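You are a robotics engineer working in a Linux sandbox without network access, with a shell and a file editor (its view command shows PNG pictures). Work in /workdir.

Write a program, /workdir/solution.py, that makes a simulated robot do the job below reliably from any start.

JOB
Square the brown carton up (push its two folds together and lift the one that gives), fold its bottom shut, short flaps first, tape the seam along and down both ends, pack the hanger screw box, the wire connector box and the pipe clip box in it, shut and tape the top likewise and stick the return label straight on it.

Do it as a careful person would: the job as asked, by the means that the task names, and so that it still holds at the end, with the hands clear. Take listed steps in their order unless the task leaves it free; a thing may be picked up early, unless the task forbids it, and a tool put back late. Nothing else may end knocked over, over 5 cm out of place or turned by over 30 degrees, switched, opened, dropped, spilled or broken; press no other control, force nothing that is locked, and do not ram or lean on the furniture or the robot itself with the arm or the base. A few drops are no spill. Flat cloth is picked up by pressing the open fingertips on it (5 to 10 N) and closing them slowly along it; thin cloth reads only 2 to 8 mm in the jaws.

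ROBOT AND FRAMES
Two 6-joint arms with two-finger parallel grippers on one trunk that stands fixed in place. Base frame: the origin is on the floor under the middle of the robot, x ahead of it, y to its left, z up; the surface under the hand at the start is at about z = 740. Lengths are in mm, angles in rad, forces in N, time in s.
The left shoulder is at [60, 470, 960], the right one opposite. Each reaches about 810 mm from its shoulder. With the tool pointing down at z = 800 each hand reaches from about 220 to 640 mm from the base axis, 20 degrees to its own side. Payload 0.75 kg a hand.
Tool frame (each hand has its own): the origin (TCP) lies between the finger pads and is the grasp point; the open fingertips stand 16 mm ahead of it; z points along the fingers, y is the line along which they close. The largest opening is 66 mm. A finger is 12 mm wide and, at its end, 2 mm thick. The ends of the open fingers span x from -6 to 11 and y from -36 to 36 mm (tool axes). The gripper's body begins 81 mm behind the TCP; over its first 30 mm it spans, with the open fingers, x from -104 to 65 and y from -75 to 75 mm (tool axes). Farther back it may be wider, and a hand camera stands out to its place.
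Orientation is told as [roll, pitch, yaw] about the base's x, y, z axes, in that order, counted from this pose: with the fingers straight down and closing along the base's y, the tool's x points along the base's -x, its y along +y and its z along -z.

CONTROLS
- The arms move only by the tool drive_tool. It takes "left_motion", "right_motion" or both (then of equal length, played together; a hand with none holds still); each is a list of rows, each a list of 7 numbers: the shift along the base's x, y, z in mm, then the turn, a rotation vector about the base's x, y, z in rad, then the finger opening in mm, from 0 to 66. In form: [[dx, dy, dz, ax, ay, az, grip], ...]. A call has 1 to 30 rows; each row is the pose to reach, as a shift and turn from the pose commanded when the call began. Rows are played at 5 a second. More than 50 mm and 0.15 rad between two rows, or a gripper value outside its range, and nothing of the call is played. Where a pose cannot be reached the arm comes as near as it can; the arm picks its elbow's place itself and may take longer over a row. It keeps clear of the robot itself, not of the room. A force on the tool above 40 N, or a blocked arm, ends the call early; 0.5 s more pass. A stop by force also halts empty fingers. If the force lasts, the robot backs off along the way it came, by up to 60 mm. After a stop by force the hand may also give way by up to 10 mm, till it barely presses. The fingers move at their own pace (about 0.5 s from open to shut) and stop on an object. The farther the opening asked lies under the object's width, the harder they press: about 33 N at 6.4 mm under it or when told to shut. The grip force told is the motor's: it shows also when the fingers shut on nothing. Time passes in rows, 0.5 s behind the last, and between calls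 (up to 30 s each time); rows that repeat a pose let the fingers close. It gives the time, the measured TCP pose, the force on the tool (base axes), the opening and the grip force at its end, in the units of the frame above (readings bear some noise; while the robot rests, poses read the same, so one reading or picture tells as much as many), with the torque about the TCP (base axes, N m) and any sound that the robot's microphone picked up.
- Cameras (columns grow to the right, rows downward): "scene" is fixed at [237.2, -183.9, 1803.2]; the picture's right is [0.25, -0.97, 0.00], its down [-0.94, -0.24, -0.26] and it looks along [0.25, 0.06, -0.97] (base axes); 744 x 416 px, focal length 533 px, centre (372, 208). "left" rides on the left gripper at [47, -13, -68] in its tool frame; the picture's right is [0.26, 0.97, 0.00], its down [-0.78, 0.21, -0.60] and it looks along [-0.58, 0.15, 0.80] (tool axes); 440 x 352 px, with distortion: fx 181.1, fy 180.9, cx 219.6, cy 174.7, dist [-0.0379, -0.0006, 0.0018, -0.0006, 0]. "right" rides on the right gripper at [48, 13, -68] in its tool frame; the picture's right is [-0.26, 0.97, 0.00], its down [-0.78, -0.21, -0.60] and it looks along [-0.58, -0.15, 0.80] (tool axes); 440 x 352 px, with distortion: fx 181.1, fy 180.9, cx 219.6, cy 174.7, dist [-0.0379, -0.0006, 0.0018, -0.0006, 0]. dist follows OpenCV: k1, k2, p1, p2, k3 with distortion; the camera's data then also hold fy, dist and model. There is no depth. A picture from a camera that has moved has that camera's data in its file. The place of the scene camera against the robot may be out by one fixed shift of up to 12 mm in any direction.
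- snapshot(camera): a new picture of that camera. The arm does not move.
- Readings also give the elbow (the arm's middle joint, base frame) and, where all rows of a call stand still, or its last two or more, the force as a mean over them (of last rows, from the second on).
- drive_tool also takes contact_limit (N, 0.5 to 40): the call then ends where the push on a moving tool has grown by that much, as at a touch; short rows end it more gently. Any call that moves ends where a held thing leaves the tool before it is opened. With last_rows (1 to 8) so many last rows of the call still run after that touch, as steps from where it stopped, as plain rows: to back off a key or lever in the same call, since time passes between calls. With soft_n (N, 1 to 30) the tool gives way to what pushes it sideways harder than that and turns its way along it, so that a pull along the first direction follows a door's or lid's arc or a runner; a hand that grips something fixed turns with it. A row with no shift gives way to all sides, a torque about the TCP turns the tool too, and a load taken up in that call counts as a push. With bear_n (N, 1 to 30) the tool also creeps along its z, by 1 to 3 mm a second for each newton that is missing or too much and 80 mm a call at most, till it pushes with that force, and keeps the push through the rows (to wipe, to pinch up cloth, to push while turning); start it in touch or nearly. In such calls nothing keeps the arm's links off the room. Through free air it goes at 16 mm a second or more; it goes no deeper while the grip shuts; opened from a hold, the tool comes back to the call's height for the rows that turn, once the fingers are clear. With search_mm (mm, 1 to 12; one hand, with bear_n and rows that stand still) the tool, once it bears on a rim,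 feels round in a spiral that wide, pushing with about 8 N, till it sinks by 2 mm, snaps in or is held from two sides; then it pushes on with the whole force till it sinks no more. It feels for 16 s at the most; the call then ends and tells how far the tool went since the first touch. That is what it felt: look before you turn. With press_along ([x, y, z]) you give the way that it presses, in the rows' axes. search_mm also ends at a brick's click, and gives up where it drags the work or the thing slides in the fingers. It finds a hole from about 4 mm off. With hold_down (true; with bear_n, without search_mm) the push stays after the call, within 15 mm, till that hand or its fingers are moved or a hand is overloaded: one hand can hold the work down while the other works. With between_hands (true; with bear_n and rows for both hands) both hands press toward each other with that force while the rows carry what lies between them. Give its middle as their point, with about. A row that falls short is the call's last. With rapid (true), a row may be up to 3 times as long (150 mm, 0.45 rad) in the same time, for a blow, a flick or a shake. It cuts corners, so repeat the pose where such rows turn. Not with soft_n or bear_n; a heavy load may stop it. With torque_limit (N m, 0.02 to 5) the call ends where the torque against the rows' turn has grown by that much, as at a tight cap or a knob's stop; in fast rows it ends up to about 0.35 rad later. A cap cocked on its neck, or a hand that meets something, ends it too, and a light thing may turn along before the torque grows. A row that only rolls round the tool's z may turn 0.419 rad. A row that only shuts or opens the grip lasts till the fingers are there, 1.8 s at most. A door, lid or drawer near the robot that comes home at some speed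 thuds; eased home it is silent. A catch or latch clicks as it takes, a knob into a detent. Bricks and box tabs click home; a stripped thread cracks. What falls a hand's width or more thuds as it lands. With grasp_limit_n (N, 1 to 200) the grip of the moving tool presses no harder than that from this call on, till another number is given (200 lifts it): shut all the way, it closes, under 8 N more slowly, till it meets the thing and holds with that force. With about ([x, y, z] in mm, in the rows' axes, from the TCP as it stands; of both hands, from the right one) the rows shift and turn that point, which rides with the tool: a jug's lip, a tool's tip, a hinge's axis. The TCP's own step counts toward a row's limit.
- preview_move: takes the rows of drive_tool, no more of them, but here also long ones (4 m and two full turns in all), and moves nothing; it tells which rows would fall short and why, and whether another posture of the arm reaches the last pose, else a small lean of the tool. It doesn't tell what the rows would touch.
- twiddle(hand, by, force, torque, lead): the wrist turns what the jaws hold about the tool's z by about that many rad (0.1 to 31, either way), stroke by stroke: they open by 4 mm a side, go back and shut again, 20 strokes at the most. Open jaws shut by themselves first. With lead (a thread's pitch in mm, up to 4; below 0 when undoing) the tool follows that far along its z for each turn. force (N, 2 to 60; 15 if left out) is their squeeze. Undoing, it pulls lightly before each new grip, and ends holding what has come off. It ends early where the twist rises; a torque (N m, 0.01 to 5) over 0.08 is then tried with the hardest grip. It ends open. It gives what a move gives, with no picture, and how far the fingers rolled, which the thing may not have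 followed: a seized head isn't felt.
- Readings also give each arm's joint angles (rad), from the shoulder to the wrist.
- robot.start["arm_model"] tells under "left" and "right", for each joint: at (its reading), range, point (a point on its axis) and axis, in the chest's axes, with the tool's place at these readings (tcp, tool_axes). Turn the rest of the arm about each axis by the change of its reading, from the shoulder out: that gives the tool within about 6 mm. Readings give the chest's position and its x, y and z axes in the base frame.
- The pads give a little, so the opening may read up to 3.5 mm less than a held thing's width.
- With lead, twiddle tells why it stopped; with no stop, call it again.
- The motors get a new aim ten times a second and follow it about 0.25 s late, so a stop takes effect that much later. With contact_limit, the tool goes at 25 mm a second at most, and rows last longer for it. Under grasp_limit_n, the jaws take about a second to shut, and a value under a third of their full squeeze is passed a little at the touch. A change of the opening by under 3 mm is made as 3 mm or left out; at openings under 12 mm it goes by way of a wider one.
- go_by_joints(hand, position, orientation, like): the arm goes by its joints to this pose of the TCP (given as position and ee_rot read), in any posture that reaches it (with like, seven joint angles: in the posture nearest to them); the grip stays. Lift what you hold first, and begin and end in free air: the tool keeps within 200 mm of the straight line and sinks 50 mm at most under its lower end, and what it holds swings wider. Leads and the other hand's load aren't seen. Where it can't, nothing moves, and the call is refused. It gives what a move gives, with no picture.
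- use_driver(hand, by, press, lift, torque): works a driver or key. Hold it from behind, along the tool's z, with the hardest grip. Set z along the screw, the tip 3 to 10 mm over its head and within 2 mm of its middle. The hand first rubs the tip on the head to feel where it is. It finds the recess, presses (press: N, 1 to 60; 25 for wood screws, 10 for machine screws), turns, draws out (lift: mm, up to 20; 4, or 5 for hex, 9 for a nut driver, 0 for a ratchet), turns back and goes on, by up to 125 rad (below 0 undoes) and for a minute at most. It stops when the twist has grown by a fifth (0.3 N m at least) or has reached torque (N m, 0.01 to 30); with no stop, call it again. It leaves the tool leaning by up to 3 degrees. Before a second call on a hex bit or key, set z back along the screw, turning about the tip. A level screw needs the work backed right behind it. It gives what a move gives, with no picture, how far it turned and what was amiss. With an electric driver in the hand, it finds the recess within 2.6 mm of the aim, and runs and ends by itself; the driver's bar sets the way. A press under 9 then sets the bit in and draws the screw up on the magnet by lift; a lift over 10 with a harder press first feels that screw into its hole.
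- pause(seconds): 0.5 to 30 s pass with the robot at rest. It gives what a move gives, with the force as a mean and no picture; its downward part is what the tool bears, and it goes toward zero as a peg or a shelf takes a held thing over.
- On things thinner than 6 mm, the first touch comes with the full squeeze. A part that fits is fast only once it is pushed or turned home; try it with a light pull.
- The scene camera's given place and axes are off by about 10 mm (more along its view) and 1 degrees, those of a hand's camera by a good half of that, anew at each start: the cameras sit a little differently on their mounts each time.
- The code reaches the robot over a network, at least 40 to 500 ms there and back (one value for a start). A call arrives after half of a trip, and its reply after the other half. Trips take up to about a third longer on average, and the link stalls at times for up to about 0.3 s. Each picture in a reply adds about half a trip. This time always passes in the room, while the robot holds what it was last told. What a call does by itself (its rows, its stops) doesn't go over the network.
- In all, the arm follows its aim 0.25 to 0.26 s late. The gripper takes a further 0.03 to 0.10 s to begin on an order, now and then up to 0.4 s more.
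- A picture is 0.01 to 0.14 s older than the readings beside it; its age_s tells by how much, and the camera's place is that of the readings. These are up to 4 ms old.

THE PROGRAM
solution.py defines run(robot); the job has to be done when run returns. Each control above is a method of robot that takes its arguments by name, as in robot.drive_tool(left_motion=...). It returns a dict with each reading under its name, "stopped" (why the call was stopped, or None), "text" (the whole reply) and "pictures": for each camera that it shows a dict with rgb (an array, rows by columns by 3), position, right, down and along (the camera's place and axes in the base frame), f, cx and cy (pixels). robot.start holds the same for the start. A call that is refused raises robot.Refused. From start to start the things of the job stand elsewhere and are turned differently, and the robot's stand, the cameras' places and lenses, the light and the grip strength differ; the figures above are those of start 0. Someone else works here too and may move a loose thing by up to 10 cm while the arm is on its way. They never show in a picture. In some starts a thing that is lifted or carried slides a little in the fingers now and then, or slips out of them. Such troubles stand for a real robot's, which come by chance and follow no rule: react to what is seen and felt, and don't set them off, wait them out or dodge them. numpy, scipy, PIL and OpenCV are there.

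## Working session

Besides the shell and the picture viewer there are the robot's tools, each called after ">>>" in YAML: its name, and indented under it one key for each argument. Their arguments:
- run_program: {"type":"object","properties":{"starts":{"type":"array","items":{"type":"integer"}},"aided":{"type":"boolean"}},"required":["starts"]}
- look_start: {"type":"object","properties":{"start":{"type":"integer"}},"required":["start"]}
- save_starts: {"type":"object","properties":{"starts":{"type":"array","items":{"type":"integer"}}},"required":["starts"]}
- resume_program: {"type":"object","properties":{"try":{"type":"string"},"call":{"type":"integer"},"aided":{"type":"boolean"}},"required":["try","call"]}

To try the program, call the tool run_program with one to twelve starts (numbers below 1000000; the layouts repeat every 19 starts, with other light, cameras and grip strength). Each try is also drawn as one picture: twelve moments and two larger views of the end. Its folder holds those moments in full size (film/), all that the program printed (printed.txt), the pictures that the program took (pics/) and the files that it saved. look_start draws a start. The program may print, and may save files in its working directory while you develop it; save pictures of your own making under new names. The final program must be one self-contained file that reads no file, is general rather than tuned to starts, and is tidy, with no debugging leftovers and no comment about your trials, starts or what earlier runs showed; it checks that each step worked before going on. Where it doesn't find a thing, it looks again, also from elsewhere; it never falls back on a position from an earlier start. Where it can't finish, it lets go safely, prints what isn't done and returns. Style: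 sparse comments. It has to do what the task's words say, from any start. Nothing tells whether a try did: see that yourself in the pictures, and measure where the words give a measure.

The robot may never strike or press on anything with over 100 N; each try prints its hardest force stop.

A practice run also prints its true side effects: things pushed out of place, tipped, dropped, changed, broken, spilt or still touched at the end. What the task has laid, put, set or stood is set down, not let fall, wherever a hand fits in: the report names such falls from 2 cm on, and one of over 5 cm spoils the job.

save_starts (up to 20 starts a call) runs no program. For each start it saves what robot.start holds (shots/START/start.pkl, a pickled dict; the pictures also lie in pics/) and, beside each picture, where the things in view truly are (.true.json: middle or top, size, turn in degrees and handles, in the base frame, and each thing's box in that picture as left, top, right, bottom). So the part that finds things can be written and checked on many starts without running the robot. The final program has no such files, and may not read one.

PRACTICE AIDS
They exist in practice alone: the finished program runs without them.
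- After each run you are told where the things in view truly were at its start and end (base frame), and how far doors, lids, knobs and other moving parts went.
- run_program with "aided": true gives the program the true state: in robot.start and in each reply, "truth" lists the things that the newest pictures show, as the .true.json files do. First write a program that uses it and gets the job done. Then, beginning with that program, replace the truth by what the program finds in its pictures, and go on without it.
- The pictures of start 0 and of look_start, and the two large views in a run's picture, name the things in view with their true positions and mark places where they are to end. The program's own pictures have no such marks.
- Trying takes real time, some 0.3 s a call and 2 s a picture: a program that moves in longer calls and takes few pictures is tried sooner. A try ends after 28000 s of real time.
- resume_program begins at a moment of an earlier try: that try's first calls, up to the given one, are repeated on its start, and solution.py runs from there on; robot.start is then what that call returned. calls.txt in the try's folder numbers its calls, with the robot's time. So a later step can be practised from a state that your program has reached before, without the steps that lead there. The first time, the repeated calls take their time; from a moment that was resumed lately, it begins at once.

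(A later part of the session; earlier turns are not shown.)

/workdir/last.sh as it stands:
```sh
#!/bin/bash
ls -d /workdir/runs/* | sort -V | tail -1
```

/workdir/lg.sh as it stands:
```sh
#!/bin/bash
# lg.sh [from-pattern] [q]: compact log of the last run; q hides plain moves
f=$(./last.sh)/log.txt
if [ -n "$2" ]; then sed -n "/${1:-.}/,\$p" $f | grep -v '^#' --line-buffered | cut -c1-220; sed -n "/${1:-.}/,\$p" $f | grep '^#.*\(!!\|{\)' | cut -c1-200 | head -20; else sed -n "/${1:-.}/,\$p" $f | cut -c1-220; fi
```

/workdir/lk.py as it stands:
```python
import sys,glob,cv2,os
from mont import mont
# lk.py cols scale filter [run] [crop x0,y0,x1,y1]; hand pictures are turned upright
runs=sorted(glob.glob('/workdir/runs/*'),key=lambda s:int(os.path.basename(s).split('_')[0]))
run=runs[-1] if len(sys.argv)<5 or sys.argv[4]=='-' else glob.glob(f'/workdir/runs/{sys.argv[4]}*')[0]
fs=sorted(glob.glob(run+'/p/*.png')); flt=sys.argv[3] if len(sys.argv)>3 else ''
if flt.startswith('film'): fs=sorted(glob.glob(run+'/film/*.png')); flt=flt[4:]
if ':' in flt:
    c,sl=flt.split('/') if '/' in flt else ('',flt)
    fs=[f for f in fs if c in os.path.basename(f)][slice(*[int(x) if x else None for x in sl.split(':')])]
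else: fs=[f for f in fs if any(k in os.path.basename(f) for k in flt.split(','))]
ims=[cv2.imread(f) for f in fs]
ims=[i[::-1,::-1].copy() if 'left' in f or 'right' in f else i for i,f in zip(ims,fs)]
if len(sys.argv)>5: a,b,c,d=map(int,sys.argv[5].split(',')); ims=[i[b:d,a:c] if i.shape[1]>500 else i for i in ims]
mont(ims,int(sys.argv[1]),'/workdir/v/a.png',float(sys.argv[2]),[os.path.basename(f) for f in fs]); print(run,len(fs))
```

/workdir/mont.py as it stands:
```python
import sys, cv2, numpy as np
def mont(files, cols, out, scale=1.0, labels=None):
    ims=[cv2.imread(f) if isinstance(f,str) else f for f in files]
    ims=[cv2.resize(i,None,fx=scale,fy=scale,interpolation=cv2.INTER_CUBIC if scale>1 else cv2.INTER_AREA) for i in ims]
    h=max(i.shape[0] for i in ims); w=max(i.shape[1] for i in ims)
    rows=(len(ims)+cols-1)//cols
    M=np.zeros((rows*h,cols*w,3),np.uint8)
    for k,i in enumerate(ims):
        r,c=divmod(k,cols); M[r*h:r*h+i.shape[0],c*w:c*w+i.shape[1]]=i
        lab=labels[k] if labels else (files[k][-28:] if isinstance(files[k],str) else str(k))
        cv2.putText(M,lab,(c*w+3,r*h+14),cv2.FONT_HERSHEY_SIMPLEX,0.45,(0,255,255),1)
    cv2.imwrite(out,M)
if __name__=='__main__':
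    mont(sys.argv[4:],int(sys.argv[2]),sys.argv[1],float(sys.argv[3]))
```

>>> resume_program:
  try: "048_start5"
  call: 80
  aided: true

```text
start 5: the program ran to its end; ended at 437 s after 181 calls; force stops 0; side effects: rt gun is still touched; picture: runs/064_start5/film.png
truly, at the start (base frame, mm): hanger screw box middle [398.0, 162.0, 760.0], turned 84.0 degrees; brown carton inside top [475.0, -165.0, 828.0], turned -90.0 degrees; wire connector box middle [503.0, 227.0, 760.0], turned -74.0 degrees; pipe clip box middle [512.0, 92.0, 758.0], turned 139.0 degrees; return label middle [620.0, 80.0, 815.0], turned -90.0 degrees; brown carton left bottom flap middle [430.0, -130.0, 749.0], turned to 0.0 degrees (shut 90.0, open 0.0); brown carton front bottom flap middle [426.0, -165.0, 742.0], turned to 0.0 degrees (shut 90.0, open 0.0); brown carton left wall middle [520.0, -130.0, 749.0], turned to 2.0 degrees (shut 90.0, open 0.0); brown carton back bottom flap middle [426.0, -335.0, 752.0], turned to 0.0 degrees (shut 90.0, open 0.0); brown carton back wall middle [520.0, -335.0, 752.0], turned to 178.0 degrees (shut 90.0, open 0.0); brown carton left top flap middle [610.0, -130.0, 749.0], turned to 0.0 degrees (shut 90.0, open 0.0); brown carton front top flap middle [614.0, -165.0, 742.0], turned to 0.0 degrees (shut 90.0, open 0.0); label feeder middle [646.0, 80.0, 777.0], turned -90.0 degrees; brown carton back top flap middle [614.0, -335.0, 752.0], turned to 0.0 degrees (shut 90.0, open 0.0)
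truly, at the end (base frame, mm): brown carton middle [402.0, -30.0, 876.0], turned -63.0 degrees; hanger screw box middle [407.0, 331.0, 760.0], turned 180.0 degrees; wire connector box middle [503.0, 227.0, 760.0], turned -74.0 degrees; pipe clip box middle [543.0, 345.0, 758.0], turned 179.0 degrees; return label middle [620.0, 80.0, 815.0], turned -90.0 degrees; red tape gun middle [241.0, 15.0, 1106.0], turned -89.0 degrees; brown carton front bottom flap middle [432.0, -14.0, 953.0], turned to 52.7 degrees (shut 90.0, open 0.0); brown carton left bottom flap middle [443.0, 76.0, 924.0], turned to 88.9 degrees (shut 90.0, open 0.0); brown carton back bottom flap middle [528.0, 28.0, 953.0], turned to 52.7 degrees (shut 90.0, open 0.0); brown carton right bottom flap middle [518.0, -62.0, 924.0], turned to 88.9 degrees (shut 90.0, open 0.0)
truly, parts that move: brown carton left bottom flap turns from 90 (shut) to 0 (open) degrees: 0 at the start, 0 to 137.8 on the way, 88.9 at the end; brown carton front bottom flap turns from 90 (shut) to 0 (open) degrees: 0 at the start, -1.8 to 90.3 on the way, 52.7 at the end; brown carton left wall turns from 90 (shut) to 0 (open) degrees: 2 at the start, 2 to 135 on the way, 87.8 at the end; brown carton back bottom flap turns from 90 (shut) to 0 (open) degrees: 0 at the start, -0.1 to 90.3 on the way, 52.7 at the end; brown carton back wall turns from 90 (shut) to 0 (open) degrees: 178 at the start, 45 to 178 on the way, 92.2 at the end; brown carton left top flap turns from 90 (shut) to 0 (open) degrees: 0 at the start, 0 to 6.4 on the way, 1.1 at the end; brown carton front top flap turns from 90 (shut) to 0 (open) degrees: 0 at the start, -6.8 to 1.9 on the way, 0.9 at the end; brown carton back top flap turns from 90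 (shut) to 0 (open) degrees: 0 at the start, 0 to 9.5 on the way, 1.7 at the end
```

```bash
cd /workdir && ./lg.sh . q; python3 lk.py 4 0.9 left,right
```

```text
== stand_up @call 80 pics 7 clock 141 real 0
  lying (388,-79,744) 86.0 [90.5, 90.5]
span 253.1
== shut @call 94 pics 8 clock 175 real 33
  standing (395,-84,875) 89.0 {'right': -0.0, 'front': 0.0, 'back': 0.0} 919.0 [91.5]
   deep (388,-83,875) 89.0 {'left': 134.3, 'right': 141.1, 'front': 0.0, 'back': -0.0} 919.0 [88.2]
== long @call 116 pics 10 clock 213 real 69
  standing (388,-84,875) 89.0 {'right': 88.2, 'front': 0.0, 'back': -0.1} 919.0 [88.2]
  swung 35.5 59.7
   back ? 89.0 {'left': 90.0, 'right': 90.0, 'front': -1.5, 'back': 90.3} 919.0 [87.8]
  swung 36.4 62.9
   front ? 89.0 {'left': 90.0, 'right': 90.0, 'front': 90.3, 'back': 90.3} 919.0 [92.0]
   straddled (415,-84,875) 87.0 {'left': 89.9, 'right': 89.9, 'front': 90.1, 'back': 90.1} 919.0 [92.1]
[50.1 -2.6 61.7]
== tape @call 159 pics 14 clock 289 real 165
== strip1 @call 168 pics 14 clock 307 real 194
off [-5.1 19.2 29.2]
   (-10, 20, 18) est (-23,3,54) true (-36,2,68) slope 10 grasp (-19,-3,-25) g 21.8 carton ? -2
   (118, 22, 8) est (106,-4,42) true (92,-5,66) slope 1 grasp (-21,-6,-24) g 22.2 carton (0,28,0) -2
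   (162, 62, 4) est (153,-3,61) true (141,-4,64) slope 5 grasp (-23,-6,-24) g 21.8 carton (0,28,0) -2
   (134, 62, 4) est (128,-2,64) true (117,-1,66) slope 5 grasp (-22,-6,-25) g 21.8 carton (0,28,0) -2
   (126, 62, 4) est (119,-1,63) true (108,-2,66) slope 5 grasp (-22,-6,-25) g 21.8 carton (0,28,0) -2
   (118, 62, 4) est (111,-2,64) true (100,-3,67) slope 4 grasp (-21,-5,-25) g 21.8 carton (0,28,0) -2
   (110, 62, 4) est (104,-2,64) true (93,-1,66) slope 5 grasp (-22,-6,-24) g 21.8 carton (0,28,0) -2
   (102, 62, 4) est (96,-2,64) true (86,-2,66) slope 5 grasp (-21,-6,-24) g 21.8 carton (0,28,0) -2
   (98, 30, 4) est (91,1,55) true (79,1,66) slope -1 grasp (-22,-6,-24) g 21.6 carton (0,28,0) -2
   (98, 10, 4) est (90,-0,41) true (78,1,64) slope -5 grasp (-21,-6,-24) g 22.0 carton (0,28,0) -2
   (116, 15, 58) est (82,-4,42) true (32,-7,69) slope 36 grasp (-20,9,-24) g 26.4 carton ? -2
   (260, 130, 80) est (252,-4,128) true (256,-12,110) slope 81 grasp (-29,3,-22) g 21.6 carton (0,28,0) -2
== pass1 @call 193 pics 26 clock 338 real 254
== strip2 @call 209 pics 28 clock 362 real 279
off [-141.3  -69.5   29.8]
   (-10, 20, 18) est (133,94,98) true (164,19,61) slope 61 grasp (24,-8,-30) g 24.0 carton (28,87,0) 1
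   (118, 22, 8) est (127,104,98) true (157,20,61) slope 61 grasp (28,-9,-30) g 23.6 carton ? 1
   (162, 62, 4) est (127,100,100) true (150,20,59) slope 56 grasp (27,-10,-30) g 22.8 carton (19,90,0) 3
   (134, 62, 4) est (128,100,100) true (150,18,59) slope 56 grasp (27,-10,-30) g 22.8 carton (19,90,0) 3
   (126, 62, 4) est (127,98,101) true (148,17,60) slope 55 grasp (27,-9,-30) g 23.0 carton (19,90,0) 3
   (118, 62, 4) est (127,98,101) true (149,15,60) slope 55 grasp (26,-9,-30) g 23.2 carton (18,90,0) 3
   (110, 62, 4) est (125,95,102) true (148,16,61) slope 55 grasp (28,-9,-30) g 23.6 carton (18,90,0) 3
   (102, 62, 4) est (123,94,102) true (147,15,61) slope 55 grasp (28,-9,-30) g 23.6 carton (18,90,0) 3
   (98, 30, 4) est (122,91,102) true (149,11,60) slope 56 grasp (28,-9,-30) g 24.0 carton (18,90,0) 3
   (98, 10, 4) est (119,88,103) true (148,10,60) slope 56 grasp (28,-10,-30) g 24.6 carton (18,90,0) 3
   (116, 15, 58) est (110,82,105) true (148,5,59) slope 58 grasp (30,-9,-29) g 26.4 carton (17,90,0) 3
   (260, 130, 80) est (55,-137,116) true (50,-159,112) slope 77 grasp (33,-6,-34) g 17.6 carton ? 3
== pass2 @call 244 pics 40 clock 406 real 340
== end @call 261 pics 42 clock 436 real 371
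#220 L(447,170,1126) lag(-56,-88,-33) F(2,1,-8) g27 !!stopped in row 11 (left hand): the arm was blocked; the commanded pose {'left hand out of reach, approached as far as the arm can': 'row 11 (row 1
#221 L(447,156,1127) lag(-104,-175,-93) F(2,-1,-1) g24 !!stopped in row 11 (left hand): the arm was blocked; the commanded pose
#223 L(440,147,1124) lag(-119,-96,-131) F(4,-2,-0) g24 !!stopped in row 10 (left hand): the arm was blocked; the commanded pose {'left hand out of reach, approached as far as the arm can': 'row 10 (ro
#225 L(433,158,1117) lag(-111,-33,-106) F(6,7,9) g23 {'left hand out of reach, approached as far as the arm can': 'row 5 (row 5: joint 6 at its end (1 is at the shoulder); short by 7.0 mm and 0.035 ra
#227 L(433,159,1117) lag(-111,-62,-118) F(4,8,9) g23 {'left hand out of reach, approached as far as the arm can': 'row 1 (row 1: joint 6 at its end (1 is at the shoulder); short by 6.0 mm and 0.017 ra
#229 L(432,160,1117) lag(-111,-71,-118) F(4,8,6) g23 {'left hand out of reach, approached as far as the arm can': 'row 1 (row 1: joint 6 at its end (1 is at the shoulder); short by 5.0 mm and 0.017 ra
#231 L(432,160,1116) lag(-111,-79,-117) F(4,10,7) g23 {'left hand out of reach, approached as far as the arm can': 'row 1 (row 1: joint 6 at its end (1 is at the shoulder); short by 6.0 mm and 0.017 r
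#233 L(430,159,1116) lag(-109,-86,-118) F(5,11,9) g24 {'left hand out of reach, approached as far as the arm can': 'row 1 (row 1: joint 6 at its end (1 is at the shoulder); short by 6.0 mm and 0.017 r
#235 L(428,158,1117) lag(-107,-93,-118) F(2,14,9) g24 {'left hand out of reach, approached as far as the arm can': 'row 1 (row 1: joint 6 at its end (1 is at the shoulder); short by 5.0 mm and 0.017 r
#237 L(427,158,1116) lag(-83,-77,-92) F(1,15,8) g24 {'left hand out of reach, approached as far as the arm can': 'row 2 (row 2: joint 6 at its end (1 is at the shoulder); short by 6.0 mm and 0.017 rad
#239 L(424,156,1117) lag(-68,-62,-113) F(2,17,9) g25 {'left hand out of reach, approached as far as the arm can': 'row 2 (row 2: joint 6 at its end (1 is at the shoulder); short by 6.0 mm and 0.017 ra
#241 L(420,150,1117) lag(-100,-183,-32) F(-2,25,15) g26 {'left hand out of reach, approached as far as the arm can': 'row 3 (row 3: joint 6 at its end (1 is at the shoulder); short by 14.0 mm and 0.03
/workdir/runs/064_start5 4
```

```bash
cd /workdir && ls && wc -l src/*.py *.py && cat src/a_base.py
```

```text
__pycache__
aid.py
aided.py
cfg.py
dev.py
last.sh
lg.sh
lib.py
lk.py
maps.py
mont.py
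old
pics
runs
shots
solution.py
src
start0
t1.py
tplan.py
v
  268 src/a_base.py
  101 src/b_world.py
    2 src/c_eyes.py
  421 src/d_steps.py
  134 aid.py
   48 aided.py
    3 cfg.py
   57 dev.py
  152 lib.py
   15 lk.py
   17 maps.py
   14 mont.py
    3 solution.py
   10 t1.py
   22 tplan.py
 1267 total
"""Erect, tape, pack, shut and label a carton with two arms (mm, degrees, N)."""
import itertools

import cv2
import numpy as np

X, Y, Z = np.eye(3)
HANDS = ('left', 'right')
SIDE = {'left': 1, 'right': -1}
DOWN = np.diag([-1., 1, -1])
TABLE = 740.
TIP, WRIST = 16., 199.7
UPPER, FORE, CRANK = np.hypot(300, 60), 300., np.arctan2(60, 300)
RANGE = np.array([[-3.05, 3.05], [-1.81, 1.22], [.04, 3.1], [-3.05, 3.05], [.1, 2.19], [-3.05, 3.05]])
SHOULDER = {h: np.array([60., 470 * SIDE[h], 960]) for h in HANDS}


class Failed(Exception):
    """A step that did not work out."""


# ---------------------------------------------------------------- geometry

def vec(*a):
    return np.array(a, float)


def norm(v):
    return float(np.linalg.norm(v))


def unit(v):
    return v / np.linalg.norm(v)


def sin(a):
    return np.sin(np.radians(a))


def cos(a):
    return np.cos(np.radians(a))


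def wrap(a, period=360):
    return (a + period / 2) % period - period / 2


def heading(a):
    return vec(cos(a), sin(a), 0)


def azimuth(v):
    return np.degrees(np.arctan2(v[1], v[0]))


def level(p, z):
    return vec(p[0], p[1], z)


def rotation(v):
    return cv2.Rodrigues(np.array(v, float))[0]


def turn(axis, a):
    return rotation(axis * np.radians(a))


def rotvec(R):
    v = vec(R[2, 1] - R[1, 2], R[0, 2] - R[2, 0], R[1, 0] - R[0, 1]) / 2
    s, c = norm(v), (np.trace(R) - 1) / 2
    return v * np.arctan2(s, c) / s if s > 1e-9 else cv2.Rodrigues(R)[0].ravel()


def aim(az, tilt, roll=0):
    """Tool that points down, swung up by tilt toward az; at roll 0 its camera is underneath."""
    return turn(Z, az) @ turn(-Y, tilt) @ DOWN @ turn(Z, roll)


def tip_at(p, R):
    return p - TIP * R[:, 2], R


def joints(hand, p, R):
    """Joint angles for a tool pose; a pose too far away gets the stretched arm."""
    w = p - WRIST * R[:, 2] - SHOULDER[hand]
    d = np.clip(norm(w), 30, UPPER + FORE - .01)
    waist, rise = np.arctan2(w[1], w[0]), np.arctan2(norm(w[:2]), w[2])
    upper = rise - np.arccos((d * d + UPPER ** 2 - FORE ** 2) / (2 * d * UPPER)) - CRANK
    fore = rise + np.arccos((d * d + FORE ** 2 - UPPER ** 2) / (2 * d * FORE))
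    M = (rotation(Z * waist) @ rotation(Y * fore)).T @ R
    return vec(waist, upper, fore - upper, np.arctan2(M[1, 2], M[0, 2]),
               np.arccos(np.clip(M[2, 2], -1, 1)), np.arctan2(M[2, 1], -M[2, 0]))


def tool_pose(hand, q):
    p, R = SHOULDER[hand], np.eye(3)
    links = (0 * Z, vec(60, 0, 300), FORE * Z, 0 * Z, 0 * Z, WRIST * Z)
    for axis, link, a in zip((Z, Y, Y, Z, Y, Z), links, q):
        R = R @ rotation(axis * a)
        p = p + R @ link
    return p, R


def stretch(hand, p, R):
    return norm(p - WRIST * R[:, 2] - SHOULDER[hand])


def reaches(hand, p, R, limit=592):
    q = joints(hand, p, R)
    return stretch(hand, p, R) < limit and np.all(q > RANGE[:, 0] + .06) and np.all(q < RANGE[:, 1] - .06)


def within_reach(hand, p, R, limit=596):
    """The pose, drawn level toward the shoulder as far as the arm needs."""
    w = p - WRIST * R[:, 2] - SHOULDER[hand]
    over = norm(w[:2]) - np.sqrt(max(limit ** 2 - w[2] ** 2, 0))
    return p - max(over, 0) * unit(level(w, 0)), R


def blend(a, b, t):
    return a[0] + t * (b[0] - a[0]), rotation(t * rotvec(b[1] @ a[1].T)) @ a[1]


def row_count(a, b, step, swing):
    return max(1, int(np.ceil(max(norm(b[0] - a[0]) / step, norm(rotvec(b[1] @ a[1].T)) / swing))))


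# ---------------------------------------------------------------- moving

HOME = {h: (vec(290, 470 * SIDE[h], 1090), DOWN) for h in HANDS}


class Arms:
    """Keeps track of the commanded poses and turns poses into rows."""

    def __init__(self, robot):
        self.robot, self.read = robot, robot.start
        self.cmd = {h: self.pose(h) for h in HANDS}
        self.jaws = {h: 66. for h in HANDS}
        self.sounds = []

    def call(self, control, **args):
        reply = getattr(self.robot, control)(**args)
        if 'left_position' in reply:
            self.read = reply
        if reply.get('heard'):
            self.sounds.append(str(reply['heard']))
        return reply

    def snap(self, camera):
        return self.call('snapshot', camera=camera)['pictures'][camera]

    def wait(self, seconds):
        self.call('pause', seconds=seconds)

    def pose(self, hand):
        r, p, y = self.read[hand + '_ee_rot']
        return vec(*self.read[hand + '_position']), rotation(Z * y) @ rotation(Y * p) @ rotation(X * r) @ DOWN

    def tip(self, hand):
        p, R = self.pose(hand)
        return p + TIP * R[:, 2]

    def opening(self, hand):
        return self.read[hand + '_opening']

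    def force(self, hand):
        return vec(*self.read[hand + '_ft_force'])

    def sync(self, *hands):
        for h in hands:
            self.cmd[h] = self.pose(h)

    def play(self, paths, **options):
        """Drive through lists of poses, one a row; False if the robot stopped short."""
        n = max(len(path) for path in paths.values())
        paths = {h: path + path[-1:] * (n - len(path)) for h, path in paths.items()}
        for i in range(0, n, 30):
            part = {h: path[i:i + 30] for h, path in paths.items()}
            rows = {h + '_motion': [[*map(float, p - self.cmd[h][0]), *map(float, rotvec(R @ self.cmd[h][1].T)),
                                     float(self.jaws[h])] for p, R in part[h]] for h in part}
            reply = self.call('drive_tool', **rows, **options)
            if reply['stopped'] or any('out of reach' in key for key in reply):
                self.sync(*part)
                return False
            for h in part:
                p, R = part[h][-1]
                if 'bear_n' in options and 'between_hands' not in options:
                    d = unit(vec(*options.get('press_along', R[:, 2])))
                    p = p + d * ((self.pose(h)[0] - p) @ d)
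                self.cmd[h] = p, R
        return True

    def go(self, ways, step=35, swing=.12, rest=0, **options):
        """Straight lines through the given poses of each hand, in step with each other."""
        ways = {h: [self.cmd[h]] + (way if isinstance(way, list) else [way]) for h, way in ways.items()}
        paths = {h: [] for h in ways}
        for k in range(1, max(len(way) for way in ways.values())):
            legs = {h: (way[min(k - 1, len(way) - 1)], way[min(k, len(way) - 1)]) for h, way in ways.items()}
            n = max(row_count(*leg, step, swing) for leg in legs.values())
            for h, leg in legs.items():
                paths[h] += [blend(*leg, j / n) for j in range(1, n + 1)]
        return self.play({h: path + path[-1:] * rest for h, path in paths.items()}, **options)

    def shift(self, hand, by, **options):
        p, R = self.cmd[hand]
        return self.go({hand: within_reach(hand, p + by, R)}, **options)

    def travel(self, ways):
        """Through free air, evenly in the joints, so that no joint runs into its stop."""
        paths = {}
        for h, way in ways.items():
            path = [self.cmd[h]]
            for goal in way if isinstance(way, list) else [way]:
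                a, b = joints(h, *path[-1]), joints(h, *within_reach(h, *goal))
                fine = [tool_pose(h, a + t * (b - a)) for t in np.linspace(0, 1, 13)]
                n = max(row_count(u, v, 45 / 12, .135 / 12) for u, v in zip(fine, fine[1:]))
                path += [tool_pose(h, a + j / n * (b - a)) for j in range(1, n + 1)]
            paths[h] = path[1:]
        if not self.go(paths, step=49, swing=.148):
            raise Failed('an arm was stopped on its way')

    def home(self, *hands):
        self.travel({h: HOME[h] for h in hands or HANDS})

    def settle(self, goals, tolerance=2.5, tries=2):
        """Take out the lag of the soft joints."""
        for _ in range(tries):
            off = {h: goal[0] - self.pose(h)[0] for h, goal in goals.items()}
            if max(map(norm, off.values())) < tolerance:
                break
            self.go({h: within_reach(h, self.cmd[h][0] + off[h] * min(1, 30 / (norm(off[h]) + .1)),
                                     goals[h][1] @ self.pose(h)[1].T @ self.cmd[h][1], 603) for h in goals})

    def land(self, hand, p, R):
        """Come down to a pose from above, allowing for the lag that shows on the way."""
        self.go({hand: within_reach(hand, p + 36 * Z, R)}, step=22)
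        for _ in range(2):
            off = p - self.pose(hand)[0]
            if norm(off) > 4:
                self.shift(hand, off, step=12)

    def grip(self, hand, width, force=200, rows=3):
        self.jaws[hand] = width
        self.go({hand: self.cmd[hand]}, rest=rows, grasp_limit_n=force)

    def press(self, hand, force, along=-Z, tries=5, **options):
        """Creep until the tool bears on something with that force."""
        for _ in range(tries):
            before = self.pose(hand)[0]
            self.go({hand: self.cmd[hand]}, rest=9, bear_n=force, press_along=list(map(float, along)), **options)
            if (self.pose(hand)[0] - before) @ along < 2:
                return True
        return False

    def track(self, ways, lead=None, most=.18, **options):
        """Follow poses one call each, leading with the waist by as much as it lags."""
        lead = lead or dict.fromkeys(ways, 0.)
        for poses in zip(*ways.values()):
            goals = dict(zip(ways, poses))
            swung = {h: within_reach(h, SHOULDER[h] + rotation(Z * lead[h]) @ (p - SHOULDER[h]),
                                     rotation(Z * lead[h]) @ R, 602) for h, (p, R) in goals.items()}
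            if not self.go(swung, **options):
                break
            for h, (p, R) in goals.items():
                arm = level(p - SHOULDER[h], 0)
                lead[h] = np.clip(lead[h] + .9 * (p - self.pose(h)[0]) @ np.cross(Z, arm) / (arm @ arm), -most, most)
        return lead
```

```bash
cd /workdir && cat src/b_world.py src/c_eyes.py
```

```text
# ---------------------------------------------------------------- the things

LENGTH, WIDTH, WALL, FLAP, CARD = 240., 170., 94., 85., 4.
ON_FLAPS, ON_BOTTOM = TABLE + 135, TABLE + 55
BOXES = {'hanger screw box': (105, 55, 40), 'wire connector box': (85, 52, 40), 'pipe clip box': (80, 50, 36)}
FEEDER, LABEL, GUN = (120, 118, 75), (114, 76), (330, 125, 65)
FAR_LIMIT, ROBOT_FRONT = 690., 200.
# Balls (x, y, z, radius) that wrap the open hand, in its tool frame.
HAND_BALLS = np.array([(0, s * y, z, r) for s in (1, -1) for y, z, r in ((36, 12, 5), (42, -12, 12), (48, -50, 22), (55, -97, 22))]
                      + [(45, 0, -85, 22), (-80, 0, -102, 26), (0, 0, -140, 35), (0, 0, -200, 40)], float)


class Thing:
    """Something on the table: e points along it, f across it."""

    def __init__(self, c, az, size=None):
        self.c, self.az, self.size = vec(*c), az, size
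        self.e, self.f = heading(az), heading(az - 90)

    def at(self, e=0., f=0., z=0.):
        return self.c + e * self.e + f * self.f + z * Z

    def local(self, p):
        return (p - self.c) @ np.stack([self.e, self.f, Z], 1)

    def outline(self):
        return np.array([self.at(i * self.size[0] / 2, j * self.size[1] / 2) for i in np.linspace(-1, 1, 9)
                         for j in np.linspace(-1, 1, 5)])

    def distance(self, p):
        d = self.local(p)
        over = np.stack([abs(d[..., 0]) - self.size[0] / 2, abs(d[..., 1]) - self.size[1] / 2,
                         p[..., 2] - TABLE - self.size[2]], -1)
        return np.linalg.norm(np.maximum(over, 0), axis=-1)


def hand_gap(p, R, things):
    balls = p + HAND_BALLS[:, :3] @ R.T
    return min([(t.distance(balls) - HAND_BALLS[:, 3]).min() for t in things], default=99)


def flap_point(k, flap, radius, angle, along=0., off=5.):
    """On the outer face of an upper flap of the standing carton; angle 90 is shut."""
    out, half, hinge, side = {'left': (k.e, LENGTH / 2 + 1, 47, k.f), 'right': (-k.e, LENGTH / 2 + 1, 47, k.f),
                              'front': (-k.f, WIDTH / 2 + 1, 51.5, k.e), 'back': (k.f, WIDTH / 2 + 1, 51.5, k.e)}[flap]
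    return (k.c + half * out + hinge * Z + along * side + radius * (cos(angle) * Z - sin(angle) * out)
            + off * (cos(angle) * out + sin(angle) * Z))


# What each stage needs round the carton: rectangles (e0, e1, f0, f1) that must be free above a height,
# places (e, f, z) that each wrist must reach, and the least distance of its middle from the table's edge.
STAGES = {
    'square': dict(free=[(-290, 160, -138, 138, 0), (0, 195, -138, 138, 50), (0, 290, -35, 35, 0),
                         (170, 260, -110, 110, 50), (-430, 0, -60, 60, 0)],
                   left=[(295, 0, 895), (370, 0, 830)], right=[(-70, 0, 1060), (-190, 0, 1110), (-450, 0, 900)],
                   margin=62, wish=None),
    'bottom': dict(free=[(-135, 135, -100, 100, 0), (-290, 290, -30, 30, 0)],
                   left=[(218, 83, 1150), (221, -115, 1170), (150, 0, 1110)],
                   right=[(-91, -87, 1180), (-87, 46, 1150), (-497, -164, 930), (-340, 0, 875)],
                   margin=102, wish=(385, -70, 90)),
    'top': dict(free=[(-135, 135, -100, 100, 0), (-400, 340, -45, 35, 0)],
                left=[(218, 83, 1070), (221, -115, 1090), (45, 0, 975), (90, 0, 1160)],
                right=[(-91, -87, 1100), (-87, 46, 1070), (-497, -164, 850), (-340, 0, 815)],
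                margin=92, wish=(400, -50, 90)),
}


def zone_gaps(centres, az, zones, points):
    """Least distance of points (x, y, top) from the zones, for each carton place."""
    d = points[None, :, :2] - centres[:, None, :2]
    e, f = d @ heading(az)[:2], d @ heading(az - 90)[:2]
    gaps = [np.where(points[:, 2] > TABLE + z, np.maximum(np.maximum(e0 - e, e - e1), np.maximum(f0 - f, f - f1)), 99).min(1)
            for e0, e1, f0, f1, z in zones]
    return np.min(gaps, 0)


def outlines(things):
    return np.array([level(p, TABLE + t.size[2]) for t in things for p in t.outline()])


def plan_place(stage, things, edge, now):
    """The carton's best place for a stage of the job."""
    need = STAGES[stage]
    wish = need['wish'] or (*now.c[:2], now.az)
    centres = np.array([(x, y, 0.) for x in np.arange(330, 560, 10) for y in np.arange(-380, 120, 10)])
    best = None
    for az in range(80, 111, 5) if need['wish'] else [now.az]:
        cost = .004 * np.sum((centres[:, :2] - wish[:2]) ** 2, 1) + .3 * (az - wish[2]) ** 2
        cost += 3 * np.maximum(0, 25 - zone_gaps(centres, az, need['free'], outlines(things))) ** 2
        for h in HANDS:
            for e, f, z in need[h]:
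                wrist = centres + e * heading(az) + f * heading(az - 90) + z * Z
                cost += np.maximum(0, np.linalg.norm(wrist - SHOULDER[h], axis=1) - 565) ** 2
        skew = 120 * abs(cos(az))
        cost += .6 * np.maximum(0, edge + need['margin'] + skew - centres[:, 0]) ** 2
        cost += np.maximum(0, ROBOT_FRONT + 150 + skew / 2 - centres[:, 0]) ** 2
        cost += np.maximum(0, centres[:, 0] + 150 + skew - FAR_LIMIT) ** 2
        i = cost.argmin()
        if best is None or cost[i] < best[0]:
            best = cost[i], Thing(centres[i], az)
    return best[1]
class Eyes(Arms):
    pass
```

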